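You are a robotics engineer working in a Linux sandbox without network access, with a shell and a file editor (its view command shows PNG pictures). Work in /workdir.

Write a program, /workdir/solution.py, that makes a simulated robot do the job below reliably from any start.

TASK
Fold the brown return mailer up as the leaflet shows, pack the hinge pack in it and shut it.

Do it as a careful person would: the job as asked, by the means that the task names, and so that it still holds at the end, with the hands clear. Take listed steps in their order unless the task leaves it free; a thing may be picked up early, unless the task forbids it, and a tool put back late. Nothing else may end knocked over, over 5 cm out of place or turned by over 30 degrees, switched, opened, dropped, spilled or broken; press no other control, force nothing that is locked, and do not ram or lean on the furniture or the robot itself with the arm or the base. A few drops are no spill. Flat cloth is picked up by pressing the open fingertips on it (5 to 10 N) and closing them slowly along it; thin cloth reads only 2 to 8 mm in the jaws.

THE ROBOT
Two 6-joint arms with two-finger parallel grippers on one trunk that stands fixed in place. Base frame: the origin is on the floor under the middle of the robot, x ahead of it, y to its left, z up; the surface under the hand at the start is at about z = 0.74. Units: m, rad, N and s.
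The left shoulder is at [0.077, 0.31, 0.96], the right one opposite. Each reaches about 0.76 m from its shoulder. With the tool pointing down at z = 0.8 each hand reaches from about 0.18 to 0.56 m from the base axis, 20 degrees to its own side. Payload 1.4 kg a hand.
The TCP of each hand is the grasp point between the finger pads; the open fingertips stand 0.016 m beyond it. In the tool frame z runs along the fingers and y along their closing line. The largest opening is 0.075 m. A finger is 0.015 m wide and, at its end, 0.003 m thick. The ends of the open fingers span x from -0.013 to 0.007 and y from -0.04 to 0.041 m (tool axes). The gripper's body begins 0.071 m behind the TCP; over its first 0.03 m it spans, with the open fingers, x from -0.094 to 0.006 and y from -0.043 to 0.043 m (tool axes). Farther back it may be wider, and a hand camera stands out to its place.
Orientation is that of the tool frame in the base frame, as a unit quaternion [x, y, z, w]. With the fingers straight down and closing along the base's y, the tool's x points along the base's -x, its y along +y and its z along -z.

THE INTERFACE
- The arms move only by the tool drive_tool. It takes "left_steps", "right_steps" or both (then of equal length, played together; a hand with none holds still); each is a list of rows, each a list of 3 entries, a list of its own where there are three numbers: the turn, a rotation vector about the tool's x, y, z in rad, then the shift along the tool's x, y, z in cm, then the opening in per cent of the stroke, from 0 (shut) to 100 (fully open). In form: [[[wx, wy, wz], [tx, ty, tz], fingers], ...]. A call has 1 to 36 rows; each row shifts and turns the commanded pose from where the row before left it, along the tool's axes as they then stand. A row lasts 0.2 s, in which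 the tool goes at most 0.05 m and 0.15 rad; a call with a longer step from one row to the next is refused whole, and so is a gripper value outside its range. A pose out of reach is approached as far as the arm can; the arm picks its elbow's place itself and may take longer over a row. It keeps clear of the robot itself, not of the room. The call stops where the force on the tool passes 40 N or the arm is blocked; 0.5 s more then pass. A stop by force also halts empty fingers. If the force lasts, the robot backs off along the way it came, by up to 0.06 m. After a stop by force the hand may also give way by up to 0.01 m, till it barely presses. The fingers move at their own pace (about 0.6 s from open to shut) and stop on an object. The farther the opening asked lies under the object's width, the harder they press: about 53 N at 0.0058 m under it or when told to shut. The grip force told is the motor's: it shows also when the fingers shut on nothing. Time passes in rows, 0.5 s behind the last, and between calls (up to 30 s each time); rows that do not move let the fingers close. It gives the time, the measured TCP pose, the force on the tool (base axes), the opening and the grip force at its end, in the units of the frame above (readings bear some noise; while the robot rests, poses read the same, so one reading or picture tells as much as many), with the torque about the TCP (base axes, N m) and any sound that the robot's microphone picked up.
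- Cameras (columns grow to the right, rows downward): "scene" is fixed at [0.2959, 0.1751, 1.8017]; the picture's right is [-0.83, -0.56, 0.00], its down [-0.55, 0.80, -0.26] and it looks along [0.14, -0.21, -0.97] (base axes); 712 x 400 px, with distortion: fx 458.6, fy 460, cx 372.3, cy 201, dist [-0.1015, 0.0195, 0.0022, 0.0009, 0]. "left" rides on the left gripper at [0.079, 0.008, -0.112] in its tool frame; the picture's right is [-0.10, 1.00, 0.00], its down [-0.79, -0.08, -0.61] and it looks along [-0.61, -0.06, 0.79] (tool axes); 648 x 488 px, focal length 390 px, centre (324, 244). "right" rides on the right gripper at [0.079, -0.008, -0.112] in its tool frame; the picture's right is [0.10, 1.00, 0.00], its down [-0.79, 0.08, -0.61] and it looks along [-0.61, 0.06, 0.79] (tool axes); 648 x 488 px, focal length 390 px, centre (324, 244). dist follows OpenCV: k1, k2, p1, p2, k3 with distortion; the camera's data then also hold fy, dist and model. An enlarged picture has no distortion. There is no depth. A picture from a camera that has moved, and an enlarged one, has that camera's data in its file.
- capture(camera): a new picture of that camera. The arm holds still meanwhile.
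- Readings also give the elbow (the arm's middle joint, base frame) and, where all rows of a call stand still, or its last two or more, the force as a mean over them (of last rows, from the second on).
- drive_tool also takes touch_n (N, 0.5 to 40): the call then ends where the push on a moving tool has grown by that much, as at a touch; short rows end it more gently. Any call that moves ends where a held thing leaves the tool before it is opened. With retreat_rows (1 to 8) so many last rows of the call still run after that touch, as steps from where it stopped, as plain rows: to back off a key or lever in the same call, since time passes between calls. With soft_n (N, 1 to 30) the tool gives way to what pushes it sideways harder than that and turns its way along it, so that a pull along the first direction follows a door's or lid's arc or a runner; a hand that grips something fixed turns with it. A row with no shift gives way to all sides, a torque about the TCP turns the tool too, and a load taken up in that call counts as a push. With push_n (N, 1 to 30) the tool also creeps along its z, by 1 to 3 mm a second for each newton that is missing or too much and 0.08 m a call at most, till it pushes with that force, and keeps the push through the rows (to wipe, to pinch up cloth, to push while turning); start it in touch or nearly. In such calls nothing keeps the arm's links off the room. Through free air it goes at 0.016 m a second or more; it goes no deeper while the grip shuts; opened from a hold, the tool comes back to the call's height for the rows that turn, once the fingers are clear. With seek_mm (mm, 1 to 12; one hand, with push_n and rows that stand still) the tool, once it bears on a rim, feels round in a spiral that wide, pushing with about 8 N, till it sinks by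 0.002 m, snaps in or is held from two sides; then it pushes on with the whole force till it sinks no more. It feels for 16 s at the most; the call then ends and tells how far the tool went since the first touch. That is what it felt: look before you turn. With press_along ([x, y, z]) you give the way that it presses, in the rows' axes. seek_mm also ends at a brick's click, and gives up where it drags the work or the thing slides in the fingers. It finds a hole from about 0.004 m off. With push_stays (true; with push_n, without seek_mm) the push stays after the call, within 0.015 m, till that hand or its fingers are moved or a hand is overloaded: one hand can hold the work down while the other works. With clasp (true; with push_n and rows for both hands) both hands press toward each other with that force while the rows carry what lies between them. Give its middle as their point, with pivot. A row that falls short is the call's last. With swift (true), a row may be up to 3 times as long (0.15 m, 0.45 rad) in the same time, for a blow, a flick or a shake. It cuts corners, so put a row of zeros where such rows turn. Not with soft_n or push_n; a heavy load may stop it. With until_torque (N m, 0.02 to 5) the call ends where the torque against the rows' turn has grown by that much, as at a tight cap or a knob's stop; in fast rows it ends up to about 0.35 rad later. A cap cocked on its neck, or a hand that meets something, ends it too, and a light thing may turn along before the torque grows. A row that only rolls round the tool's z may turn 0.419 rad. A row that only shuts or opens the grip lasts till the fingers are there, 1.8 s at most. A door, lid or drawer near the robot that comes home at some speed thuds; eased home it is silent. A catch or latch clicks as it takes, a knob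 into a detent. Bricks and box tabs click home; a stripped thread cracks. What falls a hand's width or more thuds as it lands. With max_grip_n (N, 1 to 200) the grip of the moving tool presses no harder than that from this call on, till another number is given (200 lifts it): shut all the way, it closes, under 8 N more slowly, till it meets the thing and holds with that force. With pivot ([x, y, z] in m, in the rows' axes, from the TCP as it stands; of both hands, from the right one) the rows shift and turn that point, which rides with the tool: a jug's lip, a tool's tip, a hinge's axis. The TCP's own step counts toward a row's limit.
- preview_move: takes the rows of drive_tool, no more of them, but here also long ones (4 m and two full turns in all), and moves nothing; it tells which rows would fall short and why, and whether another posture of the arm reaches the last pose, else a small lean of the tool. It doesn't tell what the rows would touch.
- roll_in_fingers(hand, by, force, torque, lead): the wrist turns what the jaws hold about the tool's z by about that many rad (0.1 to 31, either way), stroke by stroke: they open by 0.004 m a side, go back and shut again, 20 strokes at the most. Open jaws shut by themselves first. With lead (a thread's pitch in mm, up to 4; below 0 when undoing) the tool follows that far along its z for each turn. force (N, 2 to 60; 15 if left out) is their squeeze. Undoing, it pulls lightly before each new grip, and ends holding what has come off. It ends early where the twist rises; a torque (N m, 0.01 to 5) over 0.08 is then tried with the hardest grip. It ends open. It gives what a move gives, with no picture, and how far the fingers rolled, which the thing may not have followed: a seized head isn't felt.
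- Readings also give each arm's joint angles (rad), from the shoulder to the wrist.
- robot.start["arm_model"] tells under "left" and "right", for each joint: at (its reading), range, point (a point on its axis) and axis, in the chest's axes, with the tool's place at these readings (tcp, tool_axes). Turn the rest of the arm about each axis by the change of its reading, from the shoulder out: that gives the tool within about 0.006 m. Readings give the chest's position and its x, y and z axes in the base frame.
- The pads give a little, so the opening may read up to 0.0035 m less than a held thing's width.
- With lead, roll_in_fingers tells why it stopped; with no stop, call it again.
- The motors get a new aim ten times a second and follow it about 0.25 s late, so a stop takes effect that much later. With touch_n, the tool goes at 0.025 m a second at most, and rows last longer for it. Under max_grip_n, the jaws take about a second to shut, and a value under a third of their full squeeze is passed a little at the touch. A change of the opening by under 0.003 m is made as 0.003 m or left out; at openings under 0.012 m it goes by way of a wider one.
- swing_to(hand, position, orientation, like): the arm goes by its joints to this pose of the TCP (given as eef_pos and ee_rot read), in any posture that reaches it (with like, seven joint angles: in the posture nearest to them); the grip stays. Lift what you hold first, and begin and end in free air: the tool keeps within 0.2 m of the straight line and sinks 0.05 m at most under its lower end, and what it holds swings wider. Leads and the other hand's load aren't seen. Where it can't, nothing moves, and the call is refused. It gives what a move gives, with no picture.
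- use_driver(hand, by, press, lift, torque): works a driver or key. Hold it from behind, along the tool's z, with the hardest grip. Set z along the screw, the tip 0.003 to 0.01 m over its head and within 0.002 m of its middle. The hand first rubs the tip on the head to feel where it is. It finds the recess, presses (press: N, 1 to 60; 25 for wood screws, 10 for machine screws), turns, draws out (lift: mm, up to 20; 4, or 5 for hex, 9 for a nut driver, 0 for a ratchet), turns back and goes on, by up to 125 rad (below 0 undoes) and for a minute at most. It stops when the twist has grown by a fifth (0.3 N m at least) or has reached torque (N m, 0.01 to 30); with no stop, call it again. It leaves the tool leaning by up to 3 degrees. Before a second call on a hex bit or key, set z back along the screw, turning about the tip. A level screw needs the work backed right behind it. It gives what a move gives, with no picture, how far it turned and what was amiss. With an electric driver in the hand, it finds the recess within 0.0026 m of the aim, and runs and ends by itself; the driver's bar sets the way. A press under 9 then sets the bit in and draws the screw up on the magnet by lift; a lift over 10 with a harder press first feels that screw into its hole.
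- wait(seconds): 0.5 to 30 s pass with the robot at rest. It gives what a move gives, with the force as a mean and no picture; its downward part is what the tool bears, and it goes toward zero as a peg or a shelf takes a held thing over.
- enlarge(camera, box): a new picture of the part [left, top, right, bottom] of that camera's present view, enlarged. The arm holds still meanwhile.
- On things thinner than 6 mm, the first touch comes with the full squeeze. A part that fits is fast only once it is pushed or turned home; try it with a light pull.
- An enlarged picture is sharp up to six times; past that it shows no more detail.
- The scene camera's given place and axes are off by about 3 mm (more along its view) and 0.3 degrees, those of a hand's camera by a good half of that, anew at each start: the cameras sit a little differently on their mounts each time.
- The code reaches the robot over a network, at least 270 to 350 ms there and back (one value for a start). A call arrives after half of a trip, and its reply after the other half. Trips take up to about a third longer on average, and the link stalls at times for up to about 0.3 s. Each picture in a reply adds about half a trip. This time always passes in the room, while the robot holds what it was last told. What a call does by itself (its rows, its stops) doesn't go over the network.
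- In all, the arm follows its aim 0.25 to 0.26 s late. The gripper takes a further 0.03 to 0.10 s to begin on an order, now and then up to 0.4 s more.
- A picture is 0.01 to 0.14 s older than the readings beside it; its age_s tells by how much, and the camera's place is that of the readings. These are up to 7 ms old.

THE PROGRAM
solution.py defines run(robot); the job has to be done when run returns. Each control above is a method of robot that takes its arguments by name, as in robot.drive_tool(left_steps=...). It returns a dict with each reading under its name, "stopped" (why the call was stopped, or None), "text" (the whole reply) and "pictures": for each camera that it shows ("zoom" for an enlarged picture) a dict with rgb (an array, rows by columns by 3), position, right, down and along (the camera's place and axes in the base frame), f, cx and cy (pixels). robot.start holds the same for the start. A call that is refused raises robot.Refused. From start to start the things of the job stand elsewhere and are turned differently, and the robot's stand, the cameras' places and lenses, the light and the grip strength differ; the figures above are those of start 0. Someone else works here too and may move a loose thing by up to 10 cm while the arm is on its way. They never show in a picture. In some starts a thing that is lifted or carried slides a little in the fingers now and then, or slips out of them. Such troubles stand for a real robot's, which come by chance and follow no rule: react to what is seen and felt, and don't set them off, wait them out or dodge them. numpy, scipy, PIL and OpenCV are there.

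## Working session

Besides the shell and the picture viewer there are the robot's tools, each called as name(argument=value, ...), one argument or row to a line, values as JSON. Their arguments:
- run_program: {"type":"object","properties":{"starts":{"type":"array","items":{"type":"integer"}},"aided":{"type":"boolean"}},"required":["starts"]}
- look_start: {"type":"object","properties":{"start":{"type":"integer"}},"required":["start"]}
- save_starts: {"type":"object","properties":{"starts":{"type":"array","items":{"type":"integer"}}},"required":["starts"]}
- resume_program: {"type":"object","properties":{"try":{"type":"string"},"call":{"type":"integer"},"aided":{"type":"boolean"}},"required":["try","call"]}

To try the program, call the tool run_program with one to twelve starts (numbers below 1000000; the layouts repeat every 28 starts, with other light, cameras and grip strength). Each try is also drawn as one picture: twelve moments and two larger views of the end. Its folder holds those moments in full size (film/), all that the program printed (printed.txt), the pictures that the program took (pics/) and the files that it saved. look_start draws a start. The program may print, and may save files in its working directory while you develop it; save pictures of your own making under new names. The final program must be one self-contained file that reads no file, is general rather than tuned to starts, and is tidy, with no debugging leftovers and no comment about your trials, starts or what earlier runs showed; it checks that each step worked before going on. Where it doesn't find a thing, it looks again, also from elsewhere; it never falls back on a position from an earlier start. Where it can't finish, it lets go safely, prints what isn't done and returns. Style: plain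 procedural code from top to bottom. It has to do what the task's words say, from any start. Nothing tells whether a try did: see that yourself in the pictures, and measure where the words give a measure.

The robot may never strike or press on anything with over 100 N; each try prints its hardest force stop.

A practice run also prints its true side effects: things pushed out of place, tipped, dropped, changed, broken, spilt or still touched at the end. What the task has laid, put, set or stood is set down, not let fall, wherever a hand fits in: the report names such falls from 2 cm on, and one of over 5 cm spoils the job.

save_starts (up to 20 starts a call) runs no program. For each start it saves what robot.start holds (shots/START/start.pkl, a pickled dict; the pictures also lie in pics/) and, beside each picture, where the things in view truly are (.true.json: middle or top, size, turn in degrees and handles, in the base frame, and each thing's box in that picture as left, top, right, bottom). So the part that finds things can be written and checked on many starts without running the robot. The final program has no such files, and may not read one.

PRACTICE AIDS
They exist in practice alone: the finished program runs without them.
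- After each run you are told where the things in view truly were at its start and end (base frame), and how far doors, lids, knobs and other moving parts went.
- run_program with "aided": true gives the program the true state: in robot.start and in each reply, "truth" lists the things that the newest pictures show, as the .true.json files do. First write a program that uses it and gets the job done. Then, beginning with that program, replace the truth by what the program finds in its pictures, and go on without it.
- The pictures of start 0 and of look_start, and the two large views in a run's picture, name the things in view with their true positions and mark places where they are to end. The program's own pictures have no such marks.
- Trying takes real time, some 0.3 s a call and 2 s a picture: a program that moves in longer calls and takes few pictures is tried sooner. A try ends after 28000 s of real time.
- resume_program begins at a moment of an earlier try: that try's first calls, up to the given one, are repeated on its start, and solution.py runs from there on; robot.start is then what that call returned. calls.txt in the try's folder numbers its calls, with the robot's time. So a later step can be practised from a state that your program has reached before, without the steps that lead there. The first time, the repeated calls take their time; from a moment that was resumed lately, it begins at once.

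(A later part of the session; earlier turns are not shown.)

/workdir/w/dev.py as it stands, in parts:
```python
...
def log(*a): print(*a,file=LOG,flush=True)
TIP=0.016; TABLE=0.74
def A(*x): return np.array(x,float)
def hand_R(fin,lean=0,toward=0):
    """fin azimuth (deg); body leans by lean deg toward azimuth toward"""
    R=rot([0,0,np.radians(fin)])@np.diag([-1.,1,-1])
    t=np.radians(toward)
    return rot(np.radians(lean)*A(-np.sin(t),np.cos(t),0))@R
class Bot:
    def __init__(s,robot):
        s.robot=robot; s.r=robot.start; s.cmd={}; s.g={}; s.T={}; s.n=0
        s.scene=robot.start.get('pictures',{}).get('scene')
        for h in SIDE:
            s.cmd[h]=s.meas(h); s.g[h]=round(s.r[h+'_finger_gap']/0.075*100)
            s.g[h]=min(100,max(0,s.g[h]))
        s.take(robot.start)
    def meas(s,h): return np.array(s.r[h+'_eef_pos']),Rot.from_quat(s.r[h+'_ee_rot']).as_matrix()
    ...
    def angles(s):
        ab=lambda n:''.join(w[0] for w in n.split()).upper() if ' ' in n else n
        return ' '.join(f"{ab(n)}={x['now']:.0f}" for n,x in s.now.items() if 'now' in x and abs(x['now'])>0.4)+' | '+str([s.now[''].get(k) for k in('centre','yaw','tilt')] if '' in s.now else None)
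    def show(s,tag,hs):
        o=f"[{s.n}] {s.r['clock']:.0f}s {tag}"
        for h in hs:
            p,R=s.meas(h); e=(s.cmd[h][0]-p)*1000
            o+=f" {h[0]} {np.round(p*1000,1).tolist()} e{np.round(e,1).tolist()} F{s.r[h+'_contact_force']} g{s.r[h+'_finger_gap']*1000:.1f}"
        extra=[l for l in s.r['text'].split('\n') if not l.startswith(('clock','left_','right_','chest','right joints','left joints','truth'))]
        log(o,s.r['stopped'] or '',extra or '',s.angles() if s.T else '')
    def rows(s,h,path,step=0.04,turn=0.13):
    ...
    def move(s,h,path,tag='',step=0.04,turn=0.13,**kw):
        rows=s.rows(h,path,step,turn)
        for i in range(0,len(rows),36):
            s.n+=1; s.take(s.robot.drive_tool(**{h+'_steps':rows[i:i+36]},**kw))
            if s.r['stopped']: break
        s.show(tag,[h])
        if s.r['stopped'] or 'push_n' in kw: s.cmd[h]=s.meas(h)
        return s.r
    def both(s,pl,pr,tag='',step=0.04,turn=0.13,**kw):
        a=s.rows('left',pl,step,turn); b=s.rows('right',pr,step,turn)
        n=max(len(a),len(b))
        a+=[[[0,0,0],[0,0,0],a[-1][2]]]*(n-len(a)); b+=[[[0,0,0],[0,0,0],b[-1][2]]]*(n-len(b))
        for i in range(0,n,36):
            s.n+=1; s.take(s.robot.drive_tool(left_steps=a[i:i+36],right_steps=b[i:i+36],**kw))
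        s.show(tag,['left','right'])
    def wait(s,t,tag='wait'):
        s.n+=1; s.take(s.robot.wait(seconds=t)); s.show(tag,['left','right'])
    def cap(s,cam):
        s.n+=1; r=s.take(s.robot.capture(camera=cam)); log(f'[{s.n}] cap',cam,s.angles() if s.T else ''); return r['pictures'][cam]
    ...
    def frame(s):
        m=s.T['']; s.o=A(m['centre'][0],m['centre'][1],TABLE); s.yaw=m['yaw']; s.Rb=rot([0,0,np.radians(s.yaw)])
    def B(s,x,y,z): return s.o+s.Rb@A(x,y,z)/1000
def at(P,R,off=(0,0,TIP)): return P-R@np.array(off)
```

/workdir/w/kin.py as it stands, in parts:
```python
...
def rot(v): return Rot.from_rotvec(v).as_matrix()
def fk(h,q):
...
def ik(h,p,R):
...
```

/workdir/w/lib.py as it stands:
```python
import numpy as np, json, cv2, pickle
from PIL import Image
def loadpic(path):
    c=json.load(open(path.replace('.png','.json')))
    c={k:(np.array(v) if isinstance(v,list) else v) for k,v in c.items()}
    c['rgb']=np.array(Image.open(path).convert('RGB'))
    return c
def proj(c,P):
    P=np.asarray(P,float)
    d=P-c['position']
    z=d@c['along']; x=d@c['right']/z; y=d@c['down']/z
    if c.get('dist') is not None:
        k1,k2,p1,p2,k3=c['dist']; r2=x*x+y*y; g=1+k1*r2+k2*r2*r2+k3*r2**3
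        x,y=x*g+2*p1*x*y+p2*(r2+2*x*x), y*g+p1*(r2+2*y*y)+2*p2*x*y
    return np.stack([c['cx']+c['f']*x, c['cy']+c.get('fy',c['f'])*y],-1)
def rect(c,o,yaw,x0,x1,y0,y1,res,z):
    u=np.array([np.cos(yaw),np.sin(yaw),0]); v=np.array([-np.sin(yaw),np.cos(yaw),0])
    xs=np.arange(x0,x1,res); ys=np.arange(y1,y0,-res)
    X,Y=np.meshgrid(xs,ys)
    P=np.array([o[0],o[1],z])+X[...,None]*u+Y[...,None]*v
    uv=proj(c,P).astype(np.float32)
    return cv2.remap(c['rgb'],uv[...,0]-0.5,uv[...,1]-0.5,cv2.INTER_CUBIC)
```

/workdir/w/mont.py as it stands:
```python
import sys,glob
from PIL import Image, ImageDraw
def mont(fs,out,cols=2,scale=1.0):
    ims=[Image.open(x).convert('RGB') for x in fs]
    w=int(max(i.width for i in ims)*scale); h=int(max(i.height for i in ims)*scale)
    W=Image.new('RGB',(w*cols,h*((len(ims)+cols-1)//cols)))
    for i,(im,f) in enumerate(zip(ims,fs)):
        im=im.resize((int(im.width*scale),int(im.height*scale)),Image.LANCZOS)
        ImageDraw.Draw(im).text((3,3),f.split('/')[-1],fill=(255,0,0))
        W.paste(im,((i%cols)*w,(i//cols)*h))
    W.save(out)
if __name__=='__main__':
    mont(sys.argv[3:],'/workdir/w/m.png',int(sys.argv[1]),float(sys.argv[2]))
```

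View /workdir/w/m.png

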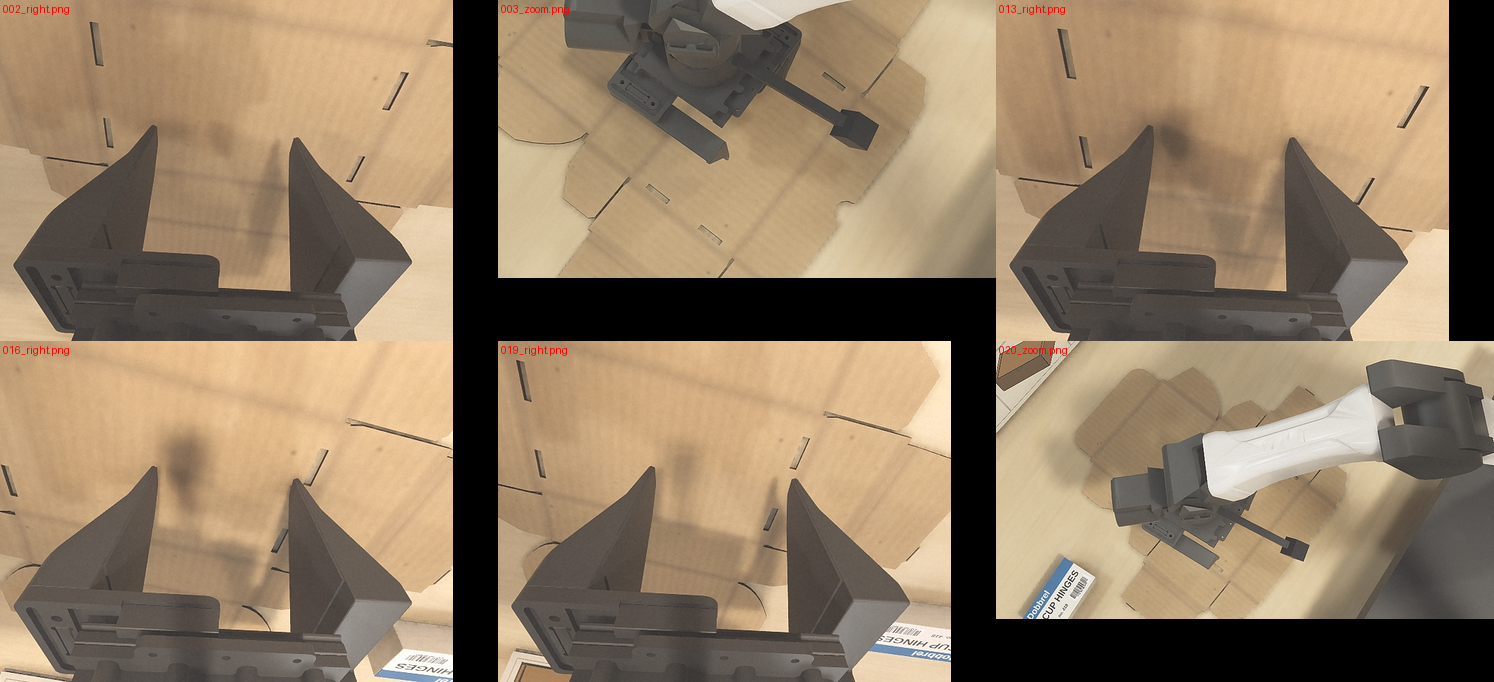

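```bash
cd /workdir && python3 - <<'E'
s=open('w/dev.py').read()
s=s.replace("log(o,s.r['stopped'] or '',extra or '',s.angles() if s.T else '')","log(o,' / '.join(l[:150] for l in extra),s.angles() if s.T else '')")
open('w/dev.py','w').write(s)
E
cat > solution.py <<'E'
import sys; sys.path.insert(0,'/workdir/w')
from dev import *
def run(robot):
    b=Bot(robot); b.frame()
    def test(tag,R,g,push,d,turn=0):
        log('---',tag); b.frame(); o=b.o.copy(); y0=b.yaw
        b.move('right',[(at(b.B(0,0,25),R),R,g)],'above')
        b.move('right',[(at(b.B(0,0,-25),R),R,g)],'touch',touch_n=5)
        p,R=b.cmd['right']
        b.move('right',[(p,R,g)]*4+[(p+A(*d,0),rot([0,0,np.radians(turn)])@R,g)],'drag',step=0.006,turn=0.04,push_n=push)
        p,R=b.cmd['right']; b.move('right',[(p+A(0,0,0.04),R,g)],'up')
        b.frame(); log('MOVED',np.round((b.o-o)*1000),b.yaw-y0)
    test('open 10N',hand_R(0),100,10,(0,0.06))
    test('open 20N',hand_R(0),100,20,(0,-0.06))
    test('shut 10N',hand_R(0),0,10,(0,0.06))
    test('shut lean y 10N',hand_R(0,20,180),0,10,(0,-0.06))
    test('shut lean x 10N',hand_R(0,25,-90),0,10,(0,0.06))
    test('open turn 10N',hand_R(0),100,10,(0,0),30)
    test('open turn 4N',hand_R(30),100,4,(0,0),-30)
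E
```

```text
(no output)
```

run_program(
  starts=[0],
  aided=true,
)

```text
start 0: the program ran to its end; ended at 57 s after 28 calls; force stops 0; side effects: none; picture: runs/008_start0/film.png
truly, at the start (base frame, m): brown return mailer middle [0.395, -0.1, 0.741], turned -95.0 degrees; hinge pack middle [0.508, 0.188, 0.753], turned -88.0 degrees; brown return mailer inside top [0.399, -0.101, 0.743], turned -95.0 degrees; brown return mailer right front ear middle [0.307, -0.207, 0.741], turned to -0.0 degrees (shut 90.0, open 0.0); brown return mailer front wall middle [0.315, -0.094, 0.741], turned to -0.0 degrees (shut 90.0, open 0.0); brown return mailer right outer wall middle [0.385, -0.22, 0.741], turned to -0.0 degrees (shut 90.0, open 0.0); brown return mailer right wall top middle [0.383, -0.25, 0.741], turned to 0.0 degrees (shut 90.0, open 0.0); brown return mailer right inner wall middle [0.381, -0.279, 0.741], turned to 0.0 degrees (shut 90.0, open 0.0); brown return mailer right back ear middle [0.465, -0.22, 0.741], turned to 0.0 degrees (shut 90.0, open 0.0); brown return mailer left front ear middle [0.325, 0.019, 0.741], turned to -0.0 degrees (shut 90.0, open 0.0); brown return mailer back wall middle [0.475, -0.107, 0.741], turned to -0.0 degrees (shut 90.0, open 0.0); brown return mailer left outer wall middle [0.404, 0.019, 0.741], turned to -0.0 degrees (shut 90.0, open 0.0); brown return mailer left wall top middle [0.406, 0.049, 0.741], turned to 0.0 degrees (shut 90.0, open 0.0); brown return mailer right lid wing middle [0.547, -0.214, 0.741], turned to 0.0 degrees (shut 90.0, open 0.0); brown return mailer left back ear middle [0.483, 0.007, 0.741], turned to 0.0 degrees (shut 90.0, open 0.0); brown return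 mailer lid middle [0.554, -0.113, 0.741], turned to -0.0 degrees (shut 90.0, open 0.0)
truly, at the end (base frame, m): brown return mailer middle [0.417, -0.053, 0.741], turned -95.0 degrees; hinge pack middle [0.508, 0.188, 0.753], turned -88.0 degrees; brown return mailer inside top [0.421, -0.054, 0.743], turned -95.0 degrees; brown return mailer front wall middle [0.337, -0.047, 0.742], turned to 0.1 degrees (shut 90.0, open 0.0); brown return mailer back wall middle [0.497, -0.06, 0.741], turned to 0.0 degrees (shut 90.0, open 0.0); brown return mailer right outer wall middle [0.407, -0.173, 0.742], turned to 0.0 degrees (shut 90.0, open 0.0); brown return mailer left outer wall middle [0.427, 0.066, 0.742], turned to 0.0 degrees (shut 90.0, open 0.0); brown return mailer right front ear middle [0.328, -0.16, 0.742], turned to -0.0 degrees (shut 90.0, open 0.0); brown return mailer left front ear middle [0.347, 0.066, 0.742], turned to 0.0 degrees (shut 90.0, open 0.0); brown return mailer right back ear middle [0.486, -0.173, 0.742], turned to 0.0 degrees (shut 90.0, open 0.0); brown return mailer left back ear middle [0.505, 0.053, 0.742], turned to 0.0 degrees (shut 90.0, open 0.0); brown return mailer left wall top middle [0.429, 0.096, 0.742], turned to 0.0 degrees (shut 90.0, open 0.0); brown return mailer lid middle [0.576, -0.067, 0.741], turned to -0.0 degrees (shut 90.0, open 0.0); brown return mailer right inner wall middle [0.402, -0.232, 0.742], turned to 0.0 degrees (shut 90.0, open 0.0); brown return mailer left inner wall middle [0.432, 0.125, 0.742], turned to 0.0 degrees (shut 90.0, open 0.0); brown return mailer right lid wing middle [0.568, -0.168, 0.742], turned to 0.3 degrees (shut 90.0, open 0.0)
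truly, parts that move: brown return mailer right front ear turns from 90 (shut) to 0 (open) degrees: -0 at the start, -0 to -0 on the way, -0 at the end; brown return mailer front wall turns from 90 (shut) to 0 (open) degrees: -0 at the start, -0 to 0.2 on the way, 0.1 at the end; brown return mailer right outer wall turns from 90 (shut) to 0 (open) degrees: -0 at the start, -0 to 0.2 on the way, 0 at the end; brown return mailer right wall top turns from 90 (shut) to 0 (open) degrees: 0 at the start, 0 to 0 on the way, 0 at the end; brown return mailer right inner wall turns from 90 (shut) to 0 (open) degrees: 0 at the start, 0 to 0 on the way, 0 at the end; brown return mailer right back ear turns from 90 (shut) to 0 (open) degrees: 0 at the start, 0 to 0 on the way, 0 at the end; brown return mailer left front ear turns from 90 (shut) to 0 (open) degrees: -0 at the start, -0 to -0 on the way, 0 at the end; brown return mailer back wall turns from 90 (shut) to 0 (open) degrees: -0 at the start, -0 to 0.1 on the way, 0 at the end
```

```bash
cd /workdir && R=$(ls -d runs/* | tail -1); grep -v -e above $R/log.txt | cut -c1-260
```

```text
--- open 10N
[2] 4s touch r [395.3, -100.4, 766.0] e[-0.3, 0.4, -35.0] F[1.3, 1.5, -0.7] g74.9 stopped in row 1 (right hand): the force on the tool changed by as much as was asked; the commanded pose now lies on the row's line, as far along as t  | [[0.395, -0.1, 0.741], -
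[3] 8s drag r [398.1, -54.9, 761.5] e[-2.8, 14.5, 4.5] F[-1.9, -6.4, 9.4] g74.5   | [[0.396, -0.067, 0.741], -96.0, 0]
[4] 9s up r [393.4, -47.4, 769.9] e[4.7, -7.5, 31.6] F[3.2, 1.1, -3.1] g74.9   | [[0.395, -0.066, 0.742], -96.0, 0]
MOVED [ 0. 34.  0.] -1.0
--- open 20N
[6] 11s touch r [392.1, -47.7, 762.4] e[2.9, -18.3, -31.4] F[0.4, -0.3, -0.2] g74.9 stopped in row 1 (right hand): the force on the tool changed by as much as was asked; the commanded pose now lies on the row's line, as far along as t  | [[0.395, -0.066, 0.741
[7] 15s drag r [395.7, -55.9, 763.7] e[-3.6, -51.8, -1.3] F[-1.4, 8.1, 21.4] g74.1   | [[0.395, -0.066, 0.741], -96.0, 0]
[8] 16s up r [399.9, -79.1, 763.1] e[-4.2, 23.2, 40.6] F[3.2, 4.7, 5.0] g74.9   | [[0.398, -0.082, 0.741], -95.0, 0]
MOVED [  3. -16.   0.] 1.0
--- shut 10N
[10] 19s touch r [403.4, -95.8, 760.6] e[-5.4, 13.8, -29.6] F[0.1, 0.1, 2.3] g0.0 stopped in row 1 (right hand): the force on the tool changed by as much as was asked; the commanded pose now lies on the row's line, as far along as t  | [[0.4, -0.095, 0.742], -
[11] 23s drag r [403.3, -69.7, 756.2] e[0.1, 33.9, 4.4] F[-2.3, -5.8, 8.8] g0.0   | [[0.401, -0.081, 0.741], -94.0, 0]
[12] 24s up r [400.9, -53.5, 765.8] e[2.4, -16.2, 30.4] F[2.7, 1.3, -2.0] g0.0   | [[0.401, -0.079, 0.742], -94.0, 0]
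MOVED [3. 3. 0.] 1.0
--- shut lean y 10N
[14] 27s touch r [397.4, -51.8, 766.3] e[-1.9, -27.2, -36.3] F[-4.0, -3.1, 2.9] g0.0 stopped in row 1 (right hand): the force on the tool changed by as much as was asked; the commanded pose now lies on the row's line, as far along as t  | [[0.401, -0.079, 0.74
[15] 30s drag r [413.2, -70.4, 765.8] e[-15.8, -41.4, 0.5] F[-1.3, 4.7, 8.5] g0.0   | [[0.411, -0.086, 0.741], -94.0, 0]
[16] 32s up r [403.6, -100.6, 774.4] e[9.6, 30.2, 31.4] F[5.1, 2.5, -3.4] g0.0   | [[0.412, -0.093, 0.742], -94.0, 0]
MOVED [ 11. -14.   0.] 0.0
--- shut lean x 10N
[18] 35s touch r [407.7, -129.1, 763.5] e[4.3, 29.3, -34.0] F[-0.7, 0.4, 0.8] g0.0 stopped in row 1 (right hand): the force on the tool changed by as much as was asked; the commanded pose now lies on the row's line, as far along as t  | [[0.412, -0.095, 0.742]
[19] 38s drag r [413.3, -73.9, 762.4] e[-5.6, 4.8, 1.1] F[-2.9, -4.3, 6.4] g0.0   | [[0.417, -0.055, 0.742], -95.0, 0]
[20] 40s up r [405.9, -71.2, 778.4] e[7.4, -2.7, 24.0] F[0.9, -0.6, -2.6] g0.0   | [[0.417, -0.053, 0.741], -95.0, 0]
MOVED [ 5. 40.  0.] -1.0
--- open turn 10N
[22] 43s touch r [412.2, -43.9, 763.0] e[4.8, -9.1, -32.0] F[-2.8, -1.3, 0.5] g74.9 stopped in row 1 (right hand): the force on the tool changed by as much as was asked; the commanded pose now lies on the row's line, as far along as t  | [[0.417, -0.053, 0.741
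[23] 47s drag r [428.6, -38.0, 758.5] e[-16.4, -5.9, 4.5] F[-0.7, -3.2, 10.0] g74.9   | [[0.417, -0.053, 0.741], -95.0, 0]
[24] 48s up r [413.3, -44.8, 765.7] e[15.3, 6.8, 32.8] F[-3.2, -3.2, -1.0] g74.9   | [[0.417, -0.053, 0.741], -95.0, 0]
MOVED [0. 0. 0.] 0.0
--- open turn 4N
[26] 51s touch r [409.8, -46.6, 761.8] e[7.2, -6.4, -30.8] F[0.0, -0.3, 0.3] g74.9 stopped in row 1 (right hand): the force on the tool changed by as much as was asked; the commanded pose now lies on the row's line, as far along as t  | [[0.417, -0.053, 0.741]
[27] 55s drag r [396.0, -49.1, 760.9] e[13.8, 2.5, 0.9] F[4.6, 2.5, 7.2] g74.9   | [[0.417, -0.053, 0.741], -95.0, 0]
[28] 56s up r [400.7, -47.8, 775.2] e[-4.7, -1.3, 25.7] F[4.0, 2.1, -0.8] g74.9   | [[0.417, -0.053, 0.741], -95.0, 0]
MOVED [0. 0. 0.] 0.0
```

```bash
cd /workdir && python3 - <<'E'
s=open('w/dev.py').read()
s=s.replace("""        rows=s.rows(h,path,step,turn)
        for i in""","""        p0=s.cmd[h][0]
        rows=s.rows(h,path,step,turn)
        for i in""")
s=s.replace("""        s.show(tag,[h])
        if s.r['stopped'] or 'push_n' in kw: s.cmd[h]=s.meas(h)
""","""        if s.r['stopped']:
            if 'as far along' in s.r['stopped'] and len(path)==1:
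                d=s.cmd[h][0]-p0; d/=np.linalg.norm(d)
                s.cmd[h]=(p0+d*((s.meas(h)[0]-p0)@d),s.cmd[h][1])
            else: s.cmd[h]=s.meas(h)
        s.show(tag,[h])
""")
s=s.replace("' / '.join(l[:150] for l in extra)","' / '.join(l[:150] if 'as far along' not in l else 'TOUCH' for l in extra)")
s=s.replace("        o=f\"[{s.n}]","        s.hist.append((tag,{k:v for k,v in s.r.items() if k not in('pictures','text')},dict(s.cmd))); pickle.dump(s.hist,open('hist.pkl','wb'))\n        o=f\"[{s.n}]")
s=s.replace("s.T={}; s.n=0","s.T={}; s.n=0; s.hist=[]")
open('w/dev.py','w').write(s)
E
cat >> w/kin.py <<'E'
def jac(h,q):
    p,R,_=fk(h,q); J=np.zeros((6,6))
    for i in range(6):
        d=np.zeros(6); d[i]=1e-5; p1,R1,_=fk(h,q+d)
        J[:3,i]=(p1-p)/1e-5; J[3:,i]=Rot.from_matrix(R1@R.T).as_rotvec()/1e-5
    return J
E
cat > solution.py <<'E'
import sys; sys.path.insert(0,'/workdir/w')
from dev import *
def run(robot):
    b=Bot(robot); b.frame()
    def test(tag,R,g,deep,d,turn=0):
        log('---',tag); b.frame(); o=b.o.copy(); y0=b.yaw
        b.move('right',[(at(b.B(0,0,25),R),R,g)],'above')
        p=at(b.B(0,0,3),R)
        b.move('right',[(p-A(0,0,deep),R,g)],'press',step=0.01)
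        b.wait(2)
        for k in (1,2,3):
            b.move('right',[(p-A(0,0,deep)+A(*d,0)*k/3,rot([0,0,np.radians(turn*k/3)])@R,g)],'drag',step=0.006,turn=0.04)
        p,R=b.meas('right')[0],b.cmd['right'][1]; b.move('right',[(p+A(0,0,0.03),R,g)],'up')
        b.frame(); log('MOVED',np.round((b.o-o)*1000),b.yaw-y0)
    test('open',hand_R(0),100,0.02,(0,0.09))
    test('shut',hand_R(0),0,0.02,(0,-0.09))
    test('shut lean y',hand_R(0,20,180),0,0.03,(-0.06,0))
    test('shut lean x',hand_R(0,25,-90),0,0.01,(0.06,0.06))
    test('open turn',hand_R(0),100,0.03,(0,0),45)
E
cat > w/fitk.py <<'E'
import sys,pickle; sys.path.insert(0,'/workdir/w')
from kin import *
np.set_printoptions(precision=3,suppress=True,linewidth=200)
H=pickle.load(open(sys.argv[1]+'/hist.pkl','rb')); h=sys.argv[2]
X=[];Y=[]
for tag,r,cmd in H:
    q=np.array(r[h+'_joint angles'])[[0,1,3,4,5,6]]; qc=ik(h,*cmd[h])[0]
    tau=-jac(h,q).T@np.r_[r[h+'_contact_force'],r[h+'_moment']]
    X.append(qc-q);Y.append(tau)
    if len(sys.argv)>3: print(tag[:5].ljust(5),qc-q,tau)
X=np.array(X);Y=np.array(Y)
for i in range(6):
    k=np.polyfit(X[:,i],Y[:,i],1); print(i,k,np.std(Y[:,i]-np.polyval(k,X[:,i])),X[:,i].std())
E
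```

```text
(no output)
```

run_program(
  starts=[0],
  aided=true,
)

```text
start 0: the program ran to its end; ended at 68 s after 35 calls; force stops 0; side effects: none; picture: runs/009_start0/film.png
truly, at the start (base frame, m): brown return mailer middle [0.395, -0.1, 0.741], turned -95.0 degrees; hinge pack middle [0.508, 0.188, 0.753], turned -88.0 degrees; brown return mailer inside top [0.399, -0.101, 0.743], turned -95.0 degrees; brown return mailer right front ear middle [0.307, -0.207, 0.741], turned to -0.0 degrees (shut 90.0, open 0.0); brown return mailer front wall middle [0.315, -0.094, 0.741], turned to -0.0 degrees (shut 90.0, open 0.0); brown return mailer right outer wall middle [0.385, -0.22, 0.741], turned to -0.0 degrees (shut 90.0, open 0.0); brown return mailer right wall top middle [0.383, -0.25, 0.741], turned to 0.0 degrees (shut 90.0, open 0.0); brown return mailer right inner wall middle [0.381, -0.279, 0.741], turned to 0.0 degrees (shut 90.0, open 0.0); brown return mailer right back ear middle [0.465, -0.22, 0.741], turned to 0.0 degrees (shut 90.0, open 0.0); brown return mailer left front ear middle [0.325, 0.019, 0.741], turned to -0.0 degrees (shut 90.0, open 0.0); brown return mailer back wall middle [0.475, -0.107, 0.741], turned to -0.0 degrees (shut 90.0, open 0.0); brown return mailer left outer wall middle [0.404, 0.019, 0.741], turned to -0.0 degrees (shut 90.0, open 0.0); brown return mailer left wall top middle [0.406, 0.049, 0.741], turned to 0.0 degrees (shut 90.0, open 0.0); brown return mailer right lid wing middle [0.547, -0.214, 0.741], turned to 0.0 degrees (shut 90.0, open 0.0); brown return mailer left back ear middle [0.483, 0.007, 0.741], turned to 0.0 degrees (shut 90.0, open 0.0); brown return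 mailer lid middle [0.554, -0.113, 0.741], turned to -0.0 degrees (shut 90.0, open 0.0)
truly, at the end (base frame, m): brown return mailer middle [0.43, -0.034, 0.742], turned -92.0 degrees; hinge pack middle [0.511, 0.189, 0.753], turned -86.0 degrees; brown return mailer inside top [0.434, -0.034, 0.743], turned -92.0 degrees; brown return mailer back wall middle [0.51, -0.037, 0.742], turned to 0.0 degrees (shut 90.0, open 0.0); brown return mailer front wall middle [0.35, -0.032, 0.742], turned to 0.1 degrees (shut 90.0, open 0.0); brown return mailer right outer wall middle [0.426, -0.154, 0.742], turned to 0.1 degrees (shut 90.0, open 0.0); brown return mailer left outer wall middle [0.434, 0.086, 0.742], turned to 0.3 degrees (shut 90.0, open 0.0); brown return mailer right back ear middle [0.505, -0.15, 0.742], turned to 0.0 degrees (shut 90.0, open 0.0); brown return mailer left back ear middle [0.513, 0.076, 0.742], turned to 0.1 degrees (shut 90.0, open 0.0); brown return mailer lid middle [0.589, -0.04, 0.742], turned to -0.0 degrees (shut 90.0, open 0.0); brown return mailer right front ear middle [0.347, -0.145, 0.742], turned to 0.0 degrees (shut 90.0, open 0.0); brown return mailer left front ear middle [0.354, 0.082, 0.742], turned to 0.0 degrees (shut 90.0, open 0.0); brown return mailer left wall top middle [0.435, 0.116, 0.742], turned to 0.1 degrees (shut 90.0, open 0.0); brown return mailer right lid wing middle [0.587, -0.141, 0.742], turned to 0.1 degrees (shut 90.0, open 0.0); brown return mailer left lid wing middle [0.594, 0.062, 0.742], turned to 0.0 degrees (shut 90.0, open 0.0); brown return mailer right inner wall middle [0.424, -0.213, 0.742], turned to 0.0 degrees (shut 90.0, open 0.0)
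truly, parts that move: brown return mailer right front ear turns from 90 (shut) to 0 (open) degrees: -0 at the start, -0 to -0 on the way, 0 at the end; brown return mailer front wall turns from 90 (shut) to 0 (open) degrees: -0 at the start, -0 to 0.1 on the way, 0.1 at the end; brown return mailer right outer wall turns from 90 (shut) to 0 (open) degrees: -0 at the start, -0 to 0.2 on the way, 0.1 at the end; brown return mailer right wall top turns from 90 (shut) to 0 (open) degrees: 0 at the start, 0 to 0 on the way, 0 at the end; brown return mailer right inner wall turns from 90 (shut) to 0 (open) degrees: 0 at the start, 0 to 0 on the way, 0 at the end; brown return mailer right back ear turns from 90 (shut) to 0 (open) degrees: 0 at the start, 0 to 0 on the way, 0 at the end; brown return mailer left front ear turns from 90 (shut) to 0 (open) degrees: -0 at the start, -0 to -0 on the way, 0 at the end; brown return mailer back wall turns from 90 (shut) to 0 (open) degrees: -0 at the start, -0 to 0.1 on the way, 0 at the end
```

```bash
cd /workdir && R=$(ls -d runs/* | tail -1); grep -v -e above -e wait $R/log.txt | cut -c1-160; python3 w/fitk.py $R right v
```

```text
--- open
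[2] 4s press r [397.1, -99.7, 760.2] e[-2.1, -0.3, -21.2] F[-4.2, -3.8, 8.7] g74.9   | [[0.395, -0.1, 0.741], -95.0, 0]
[4] 9s drag r [397.3, -83.2, 761.6] e[-2.3, 13.2, -22.6] F[-2.3, -6.0, 8.4] g74.5   | [[0.395, -0.089, 0.741], -95.0, 0]
[5] 11s drag r [398.0, -54.8, 761.8] e[-3.0, 14.8, -22.8] F[-2.6, -6.4, 9.1] g74.5   | [[0.396, -0.065, 0.741], -96.0, 0]
[6] 13s drag r [399.8, -23.9, 762.4] e[-4.8, 13.9, -23.4] F[-6.7, -9.6, 9.0] g74.5   | [[0.396, -0.039, 0.741], -97.0, 0]
[7] 14s up r [399.7, -25.9, 789.6] e[0.1, 2.0, 2.8] F[5.5, 6.6, -1.8] g74.9   | [[0.396, -0.039, 0.741], -97.0, 0]
MOVED [ 1. 61.  0.] -2.0
--- shut
[9] 17s press r [398.0, -39.2, 759.1] e[-2.0, 0.2, -20.1] F[0.1, 0.3, 8.2] g0.0   | [[0.396, -0.039, 0.741], -97.0, 0]
[11] 22s drag r [399.9, -44.6, 760.0] e[-3.9, -24.4, -21.0] F[1.1, 4.6, 7.9] g0.0   | [[0.396, -0.039, 0.741], -97.0, 0]
[12] 24s drag r [405.0, -71.0, 760.4] e[-9.0, -28.0, -21.4] F[2.1, 5.2, 6.0] g0.0   | [[0.4, -0.058, 0.741], -96.0, 0]
[13] 26s drag r [407.5, -100.9, 760.0] e[-11.5, -28.1, -21.0] F[2.6, 4.9, 6.5] g0.0   | [[0.401, -0.08, 0.741], -96.0, 0]
[14] 27s up r [405.2, -101.8, 792.3] e[2.3, 0.9, -2.3] F[-4.1, -2.7, -1.0] g0.0   | [[0.401, -0.081, 0.741], -96.0, 0]
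MOVED [  5. -42.   0.] 1.0
--- shut lean y
[16] 30s press r [395.9, -81.1, 760.8] e[-0.4, 0.1, -32.8] F[-8.5, -4.9, 21.2] g0.0   | [[0.401, -0.081, 0.741], -96.0, 0]
[18] 35s drag r [393.3, -78.5, 761.4] e[-17.8, -2.5, -33.4] F[-2.7, -1.5, 19.0] g0.0   | [[0.401, -0.08, 0.741], -96.0, 0]
[19] 36s drag r [390.7, -77.7, 762.0] e[-35.2, -3.3, -34.0] F[0.4, -1.7, 17.6] g0.0   | [[0.401, -0.08, 0.741], -96.0, 0]
[20] 38s drag r [388.3, -76.8, 762.6] e[-52.8, -4.2, -34.6] F[4.2, -3.5, 13.1] g0.0   | [[0.401, -0.08, 0.741], -96.0, 0]
[21] 40s up r [388.2, -75.9, 794.8] e[0.1, -0.9, -2.2] F[-1.9, -0.8, 0.0] g0.0   | [[0.393, -0.078, 0.742], -96.0, 0]
MOVED [-8.  3.  0.] 0.0
--- shut lean x
[23] 43s press r [393.5, -82.8, 762.8] e[-0.5, -2.0, -15.3] F[-3.6, -2.5, 7.2] g0.0   | [[0.393, -0.078, 0.741], -96.0, 0]
[25] 48s drag r [403.1, -70.5, 762.9] e[9.9, 5.7, -15.4] F[-8.8, -6.0, 9.7] g0.0   | [[0.4, -0.069, 0.741], -96.0, 0]
[26] 50s drag r [423.7, -49.9, 763.5] e[9.3, 5.1, -16.0] F[-6.1, -4.2, 7.5] g0.0   | [[0.415, -0.051, 0.741], -96.0, 0]
[27] 52s drag r [444.4, -27.8, 763.9] e[8.6, 3.0, -16.4] F[-5.1, -2.8, 3.8] g0.0   | [[0.43, -0.034, 0.741], -92.0, 0]
[28] 53s up r [443.4, -29.5, 793.1] e[1.0, 1.7, 0.8] F[0.9, 0.1, -1.1] g0.0   | [[0.431, -0.034, 0.742], -92.0, 0]
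MOVED [38. 44.  0.] 4.0
--- open turn
[30] 57s press r [432.9, -34.5, 759.8] e[-1.9, 0.5, -30.8] F[-7.4, -4.8, 10.4] g74.9   | [[0.431, -0.034, 0.741], -92.0, 0]
[32] 62s drag r [441.4, -32.6, 759.9] e[-10.4, -1.4, -30.9] F[-0.4, -2.1, 10.2] g74.9   | [[0.431, -0.034, 0.741], -92.0, 0]
[33] 64s drag r [448.5, -28.0, 759.7] e[-17.5, -6.0, -30.7] F[-3.1, -4.7, 10.3] g74.9   | [[0.431, -0.034, 0.741], -92.0, 0]
[34] 66s drag r [453.5, -21.5, 760.3] e[-22.5, -12.5, -31.3] F[-2.1, -2.5, 8.5] g74.9   | [[0.431, -0.034, 0.741], -92.0, 0]
[35] 68s up r [458.0, -20.9, 796.8] e[-4.5, -0.6, -6.5] F[-6.6, -5.6, -1.6] g74.9   | [[0.43, -0.034, 0.742], -92.0, 0]
MOVED [-1.  0.  0.] 0.0
above [ 0.004  0.008 -0.003 -0.003  0.004  0.006] [-0.182 -0.947 -2.696 -1.959  0.06   0.131]
press [ 0.004  0.046  0.011 -0.049  0.009  0.006] [ 0.447  2.199 -0.477 -1.577  0.113  0.151]
wait  [ 0.004  0.046  0.011 -0.051  0.009  0.006] [ 0.374  2.492  0.299 -0.955  0.157  0.11 ]
drag  [ 0.022  0.043  0.017 -0.084 -0.017  0.024] [ 1.474  2.258 -0.295 -1.509 -0.344  0.326]
drag  [ 0.023  0.048  0.009 -0.075 -0.026  0.024] [ 1.523  2.61  -0.214 -1.625 -0.364  0.302]
drag  [ 0.019  0.04   0.022 -0.084 -0.026  0.023] [ 1.359  1.732 -1.825 -2.861 -0.368  0.48 ]
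up    [ 0.001 -0.009  0.006 -0.005 -0.007  0.004] [-0.676  0.683  2.34   2.08   0.27  -0.35 ]
above [ 0.003 -0.008  0.003 -0.006 -0.007  0.003] [-0.046  0.285  1.094  0.909 -0.026 -0.13 ]
press [ 0.     0.037  0.02  -0.052 -0.007  0.002] [-0.055  3.317  1.584 -0.298  0.104 -0.031]
wait  [ 0.     0.037  0.018 -0.052 -0.007  0.002] [ 0.048  2.902  1.283 -0.373  0.076 -0.033]
drag  [-0.021  0.031  0.034 -0.013  0.058 -0.018] [-1.28   3.739  2.651  0.494  0.689 -0.229]
drag  [-0.019  0.037  0.032  0.006  0.072 -0.017] [-1.263  3.194  2.759  0.894  0.77  -0.304]
drag  [-0.017  0.04   0.028  0.014  0.08  -0.02 ] [-1.157  3.311  2.88   0.895  0.882 -0.288]
up    [ 0.005  0.015 -0.02   0.008  0.014  0.005] [ 0.109 -1.098 -1.804 -1.034 -0.054  0.13 ]
above [ 0.004 -0.003 -0.003  0.001  0.007 -0.   ] [ 0.297  0.954  1.023  0.364 -0.1    0.044]
press [-0.001  0.09   0.009 -0.09  -0.003 -0.   ] [-0.17   5.953  0.537 -1.791 -0.123  0.21 ]
wait  [-0.001  0.089  0.009 -0.092 -0.003  0.003] [-0.024  6.063  0.844 -1.575 -0.172  0.212]
drag  [ 0.004  0.075  0.035 -0.059 -0.038  0.024] [-0.167  6.244  2.686 -0.246 -0.304  0.249]
drag  [ 0.01   0.07   0.032  0.008 -0.085  0.023] [ 0.65   6.212  3.496  0.564 -0.776  0.201]
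drag  [ 0.024  0.058  0.04   0.065 -0.125  0.026] [ 2.056  4.937  3.344  0.957 -1.376  0.294]
up    [-0.005  0.008 -0.006  0.005 -0.006 -0.006] [-0.104 -0.253 -0.705 -0.406  0.046 -0.035]
above [-0.003  0.006 -0.005  0.008 -0.003 -0.007] [-0.813 -0.37  -1.43  -0.938  0.218 -0.009]
press [-0.001  0.039  0.002 -0.034  0.008 -0.009] [ 0.031  1.767 -0.355 -1.016  0.448 -0.031]
wait  [-0.     0.039  0.002 -0.034  0.008 -0.009] [ 0.121  1.624 -0.182 -0.804  0.314 -0.072]
drag  [ 0.01   0.041 -0.013 -0.069  0.018 -0.001] [-0.043  1.584 -2.161 -2.494  0.5    0.119]
drag  [ 0.012  0.03   0.001 -0.079  0.029  0.006] [ 0.015  1.558 -1.18  -1.781  0.487 -0.019]
drag  [ 0.005  0.036 -0.007 -0.064  0.028  0.001] [-0.315  0.498 -1.171 -1.346  0.358  0.021]
up    [ 0.007 -0.003 -0.    -0.004  0.017  0.004] [ 0.185 -0.3    0.069  0.231 -0.098  0.044]
above [ 0.006  0.002  0.002 -0.002  0.007  0.011] [-0.216 -1.156 -2.317 -1.897  0.061  0.207]
press [ 0.006  0.055  0.019 -0.069  0.014  0.011] [-0.189  2.814 -0.695 -2.458  0.417  0.212]
wait  [ 0.006  0.055  0.021 -0.069  0.014  0.011] [ 0.171  3.087 -0.268 -2.06   0.26   0.188]
drag  [ 0.013  0.058  0.019 -0.038  0.011  0.001] [ 0.794  4.22   1.63  -0.716  0.113 -0.034]
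drag  [ 0.014  0.051  0.037 -0.019  0.007 -0.004] [ 1.146  3.516  0.47  -1.667  0.003 -0.074]
drag  [ 0.011  0.054  0.035  0.013  0.011 -0.006] [ 0.479  3.153  0.767 -1.075  0.046 -0.088]
up    [ 0.007  0.023 -0.015  0.017  0.007 -0.001] [ 0.337 -2.063 -2.357 -1.934 -0.035  0.021]
0 [66.186 -0.155] 0.3193720975978138 0.01005968586571903
1 [73.134 -0.487] 1.1169599300063688 0.025401642158889258
2 [78.427 -0.621] 1.1772611151521797 0.015935098947270163
3 [17.766 -0.294] 0.9425814877059925 0.0388396176363478
4 [10.862  0.043] 0.15660144903394366 0.035626738076363594
5 [12.822  0.008] 0.10686125937774411 0.011809906670306894
```

```bash
cd /workdir && cat >> w/dev.py <<'E'
K=A(80,80,80,10,10,10)
def push(h,P,R,F,off=(0,0,TIP),g=None):
    """command that makes the tool point off, resting at P, exert F"""
    p=at(P,R,off); q=ik(h,p,R)[0]; F=np.array(F,float)
    p1,R1,_=fk(h,q+jac(h,q).T@np.r_[F,np.cross(P-p,F)]/K)
    return (p1,R1,g)
def tip(b,h,off=(0,0,TIP)):
    p,R=b.meas(h); return np.round(b.Rb.T@(p+R@np.array(off)-b.o)*1000,1)
E
cat > solution.py <<'E'
import sys; sys.path.insert(0,'/workdir/w')
from dev import *
def run(robot):
    b=Bot(robot); b.frame()
    RL=hand_R(-20,30,110); RR=hand_R(b.yaw+180,22,200)
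    off=(0,0.0375,TIP) if (RR[:,1]@b.Rb[:,1])<0 else (0,-0.0375,TIP)
    b.both([(at(b.B(-60,-10,200),RL),RL,0),(at(b.B(-60,-10,30),RL),RL,0)],[(at(b.B(65,-122,120),RR,off),RR,100),(at(b.B(65,-122,25),RR,off),RR,100)],'above')
    b.both([push('left',b.B(-60,-10,3),RL,(0,0,-10))],[push('right',b.B(65,-122,0),RR,(0,0,-3),off)],'down',step=0.01)
    log(tip(b,'left'),tip(b,'right',off)); b.cap('right')
    ey=b.Rb[:,1]; ez=A(0,0,1)
    b.move('right',[push('right',b.B(65,-107,0),RR,ey*6-ez*2,off)],'in',step=0.006)
    log(tip(b,'right',off)); b.cap('right')
    for phi in (5,10,20,30,45,60,75,90):
        a=np.radians(phi); rad=-np.cos(a)*ey+np.sin(a)*ez; tan=np.sin(a)*ey+np.cos(a)*ez
        P=b.B(65,-54-53*np.cos(a),53*np.sin(a))
        b.move('right',[push('right',P,RR,-rad*5*np.cos(a)+tan*1.5,off)],f'phi{phi}',step=0.004)
        log(tip(b,'right',off))
        if phi in (20,60): b.cap('right')
    b.move('right',[push('right',b.B(65,-120,50),RR,(0,0,0),off)],'back',step=0.01)
    b.cap('right')
    for i in range(3): b.wait(5)
E
```

```text
(no output)
```

run_program(
  starts=[0],
  aided=true,
)

```text
start 0: the program ran to its end; ended at 43 s after 20 calls; force stops 0; side effects: mailer is still touched; picture: runs/010_start0/film.png
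truly, at the start (base frame, m): brown return mailer middle [0.395, -0.1, 0.741], turned -95.0 degrees; hinge pack middle [0.508, 0.188, 0.753], turned -88.0 degrees; brown return mailer inside top [0.399, -0.101, 0.743], turned -95.0 degrees; brown return mailer right front ear middle [0.307, -0.207, 0.741], turned to -0.0 degrees (shut 90.0, open 0.0); brown return mailer front wall middle [0.315, -0.094, 0.741], turned to -0.0 degrees (shut 90.0, open 0.0); brown return mailer right outer wall middle [0.385, -0.22, 0.741], turned to -0.0 degrees (shut 90.0, open 0.0); brown return mailer right wall top middle [0.383, -0.25, 0.741], turned to 0.0 degrees (shut 90.0, open 0.0); brown return mailer right inner wall middle [0.381, -0.279, 0.741], turned to 0.0 degrees (shut 90.0, open 0.0); brown return mailer right back ear middle [0.465, -0.22, 0.741], turned to 0.0 degrees (shut 90.0, open 0.0); brown return mailer left front ear middle [0.325, 0.019, 0.741], turned to -0.0 degrees (shut 90.0, open 0.0); brown return mailer back wall middle [0.475, -0.107, 0.741], turned to -0.0 degrees (shut 90.0, open 0.0); brown return mailer left outer wall middle [0.404, 0.019, 0.741], turned to -0.0 degrees (shut 90.0, open 0.0); brown return mailer left wall top middle [0.406, 0.049, 0.741], turned to 0.0 degrees (shut 90.0, open 0.0); brown return mailer right lid wing middle [0.547, -0.214, 0.741], turned to 0.0 degrees (shut 90.0, open 0.0); brown return mailer left back ear middle [0.483, 0.007, 0.741], turned to 0.0 degrees (shut 90.0, open 0.0); brown return mailer lid middle [0.554, -0.113, 0.741], turned to -0.0 degrees (shut 90.0, open 0.0)
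truly, at the end (base frame, m): brown return mailer middle [0.398, -0.1, 0.741], turned -93.0 degrees; hinge pack middle [0.508, 0.188, 0.753], turned -88.0 degrees; brown return mailer inside top [0.402, -0.101, 0.743], turned -93.0 degrees; brown return mailer left outer wall middle [0.404, 0.019, 0.742], turned to 0.0 degrees (shut 90.0, open 0.0); brown return mailer left front ear middle [0.325, 0.017, 0.742], turned to 0.0 degrees (shut 90.0, open 0.0); brown return mailer left wall top middle [0.406, 0.049, 0.742], turned to -0.0 degrees (shut 90.0, open 0.0); brown return mailer right front ear middle [0.313, -0.209, 0.742], turned to 0.0 degrees (shut 90.0, open 0.0); brown return mailer front wall middle [0.318, -0.096, 0.741], turned to 0.0 degrees (shut 90.0, open 0.0); brown return mailer left inner wall middle [0.407, 0.079, 0.742], turned to -0.0 degrees (shut 90.0, open 0.0); brown return mailer left back ear middle [0.483, 0.009, 0.742], turned to 0.0 degrees (shut 90.0, open 0.0); brown return mailer right outer wall middle [0.391, -0.22, 0.742], turned to -0.0 degrees (shut 90.0, open 0.0); brown return mailer back wall middle [0.478, -0.105, 0.742], turned to -0.0 degrees (shut 90.0, open 0.0); brown return mailer right wall top middle [0.39, -0.25, 0.742], turned to -0.0 degrees (shut 90.0, open 0.0); brown return mailer right inner wall middle [0.388, -0.279, 0.742], turned to -0.0 degrees (shut 90.0, open 0.0); brown return mailer left lid wing middle [0.563, -0.008, 0.742], turned to 0.0 degrees (shut 90.0, open 0.0); brown return mailer right back ear middle [0.471, -0.218, 0.742], turned to -0.0 degrees (shut 90.0, open 0.0)
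truly, parts that move: brown return mailer right front ear turns from 90 (shut) to 0 (open) degrees: -0 at the start, -0 to -0 on the way, 0 at the end; brown return mailer front wall turns from 90 (shut) to 0 (open) degrees: -0 at the start, -0 to -0 on the way, 0 at the end; brown return mailer right outer wall turns from 90 (shut) to 0 (open) degrees: -0 at the start, -0 to -0 on the way, -0 at the end; brown return mailer right wall top turns from 90 (shut) to 0 (open) degrees: 0 at the start, 0 to 0 on the way, -0 at the end; brown return mailer right inner wall turns from 90 (shut) to 0 (open) degrees: 0 at the start, 0 to 0 on the way, -0 at the end; brown return mailer right back ear turns from 90 (shut) to 0 (open) degrees: 0 at the start, 0 to 0 on the way, -0 at the end; brown return mailer left front ear turns from 90 (shut) to 0 (open) degrees: -0 at the start, -0 to -0 on the way, 0 at the end; brown return mailer back wall turns from 90 (shut) to 0 (open) degrees: -0 at the start, -0 to -0 on the way, -0 at the end
```

```bash
cd /workdir && R=$(ls -d runs/* | tail -1); cat $R/log.txt | cut -c1-260;  python3 w/mont.py 3 0.7 $(ls $R/pics/*.png | grep -v /000) $R/film/08*
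```

```text
[1] 4s above l [390.5, -29.6, 787.2] e[-3.0, -2.2, -3.3] F[-2.9, 3.6, 1.1] g0.0 r [296.3, -160.9, 793.3] e[0.9, 0.6, -0.7] F[0.3, 1.2, 0.7] g74.9   | [[0.395, -0.1, 0.741], -95.0, 0]
[2] 7s down l [380.2, -18.8, 759.4] e[-19.1, 20.0, -40.3] F[-3.3, 3.3, 15.6] g0.0 r [292.3, -163.0, 770.4] e[-1.1, -0.8, -7.1] F[-2.1, -1.6, 10.9] g74.9   | [[0.395, -0.1, 0.741], -95.0, 0]
[-73.1 -18.9   5.1] [  68.4 -127.     3.2]
[3] cap right  | [[0.395, -0.1, 0.741], -95.0, 0]
[4] 10s in r [342.6, -153.3, 785.9] e[3.6, 0.2, -1.3] F[-1.6, 0.2, 0.4] g74.9   | [[0.398, -0.1, 0.741], -93.0, 0]
[ 52.4 -73.6  15. ]
[5] cap right  | [[0.398, -0.1, 0.741], -93.0, 0]
[6] 12s phi5 r [344.7, -151.7, 789.5] e[2.1, 0.1, 2.0] F[0.7, 0.5, -2.2] g74.9   | [[0.398, -0.1, 0.741], -93.0, 0]
[ 50.6 -71.4  18.3]
[7] 13s phi10 r [345.1, -153.2, 793.8] e[1.4, 1.0, 1.6] F[0.3, 1.2, -1.0] g74.9   | [[0.398, -0.1, 0.741], -93.0, 0]
[ 52.1 -71.   22.8]
[8] 14s phi20 r [345.0, -154.8, 799.0] e[1.0, 0.9, 3.2] F[2.9, 2.4, -3.7] g74.9   | [[0.398, -0.1, 0.741], -93.0, 0]
[ 53.9 -71.2  28.1]
[9] cap right  | [[0.398, -0.1, 0.741], -93.0, 0]
[10] 16s phi30 r [343.8, -156.0, 804.4] e[2.0, 0.2, 3.4] F[-2.1, -3.1, -0.9] g74.9   | [[0.398, -0.1, 0.741], -93.0, 0]
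[ 55.5 -72.8  33.9]
[11] 17s phi45 r [345.0, -159.8, 812.0] e[2.2, 0.9, 2.3] F[-2.0, -1.2, -0.8] g74.9   | [[0.398, -0.1, 0.741], -93.0, 0]
[ 59.7 -72.2  42.3]
[12] 19s phi60 r [350.7, -161.3, 818.5] e[1.2, -0.3, 0.7] F[-0.9, -0.4, -1.9] g74.9   | [[0.398, -0.1, 0.741], -93.0, 0]
[ 60.6 -67.   49.4]
[13] cap right  | [[0.398, -0.1, 0.741], -93.0, 0]
[14] 21s phi75 r [360.3, -163.8, 824.0] e[0.8, 0.5, -1.0] F[-1.2, -1.3, -0.3] g74.9   | [[0.398, -0.1, 0.741], -93.0, 0]
[ 62.4 -57.5  55.2]
[15] 22s phi90 r [373.9, -164.0, 826.0] e[1.2, -0.2, -0.1] F[-2.0, 0.1, 0.9] g74.9   | [[0.398, -0.1, 0.741], -93.0, 0]
[ 61.4 -44.   57.2]
[16] 25s back r [300.5, -160.3, 816.9] e[-1.3, -0.2, 0.7] F[-2.9, -1.9, 0.0] g74.9   | [[0.398, -0.1, 0.741], -93.0, 0]
[17] cap right  | [[0.398, -0.1, 0.741], -93.0, 0]
[18] 31s wait l [380.3, -19.7, 759.3] e[-19.2, 20.9, -40.2] F[-3.3, 3.5, 15.1] g0.0 r [300.2, -159.8, 817.0] e[-1.0, -0.7, 0.6] F[0.8, 0.5, -1.1] g74.9   | [[0.398, -0.1, 0.741], -93.0, 0]
[19] 37s wait l [380.4, -19.8, 759.3] e[-19.3, 21.0, -40.2] F[-2.3, 3.4, 15.4] g0.0 r [300.2, -159.8, 817.0] e[-1.0, -0.7, 0.6] F[1.2, -0.2, -0.6] g74.9   | [[0.398, -0.1, 0.741], -93.0, 0]
[20] 43s wait l [380.4, -19.9, 759.3] e[-19.3, 21.1, -40.2] F[-1.8, 3.1, 15.9] g0.0 r [300.2, -159.8, 817.1] e[-1.0, -0.7, 0.5] F[0.7, -0.2, -0.1] g74.9   | [[0.398, -0.1, 0.741], -93.0, 0]
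```

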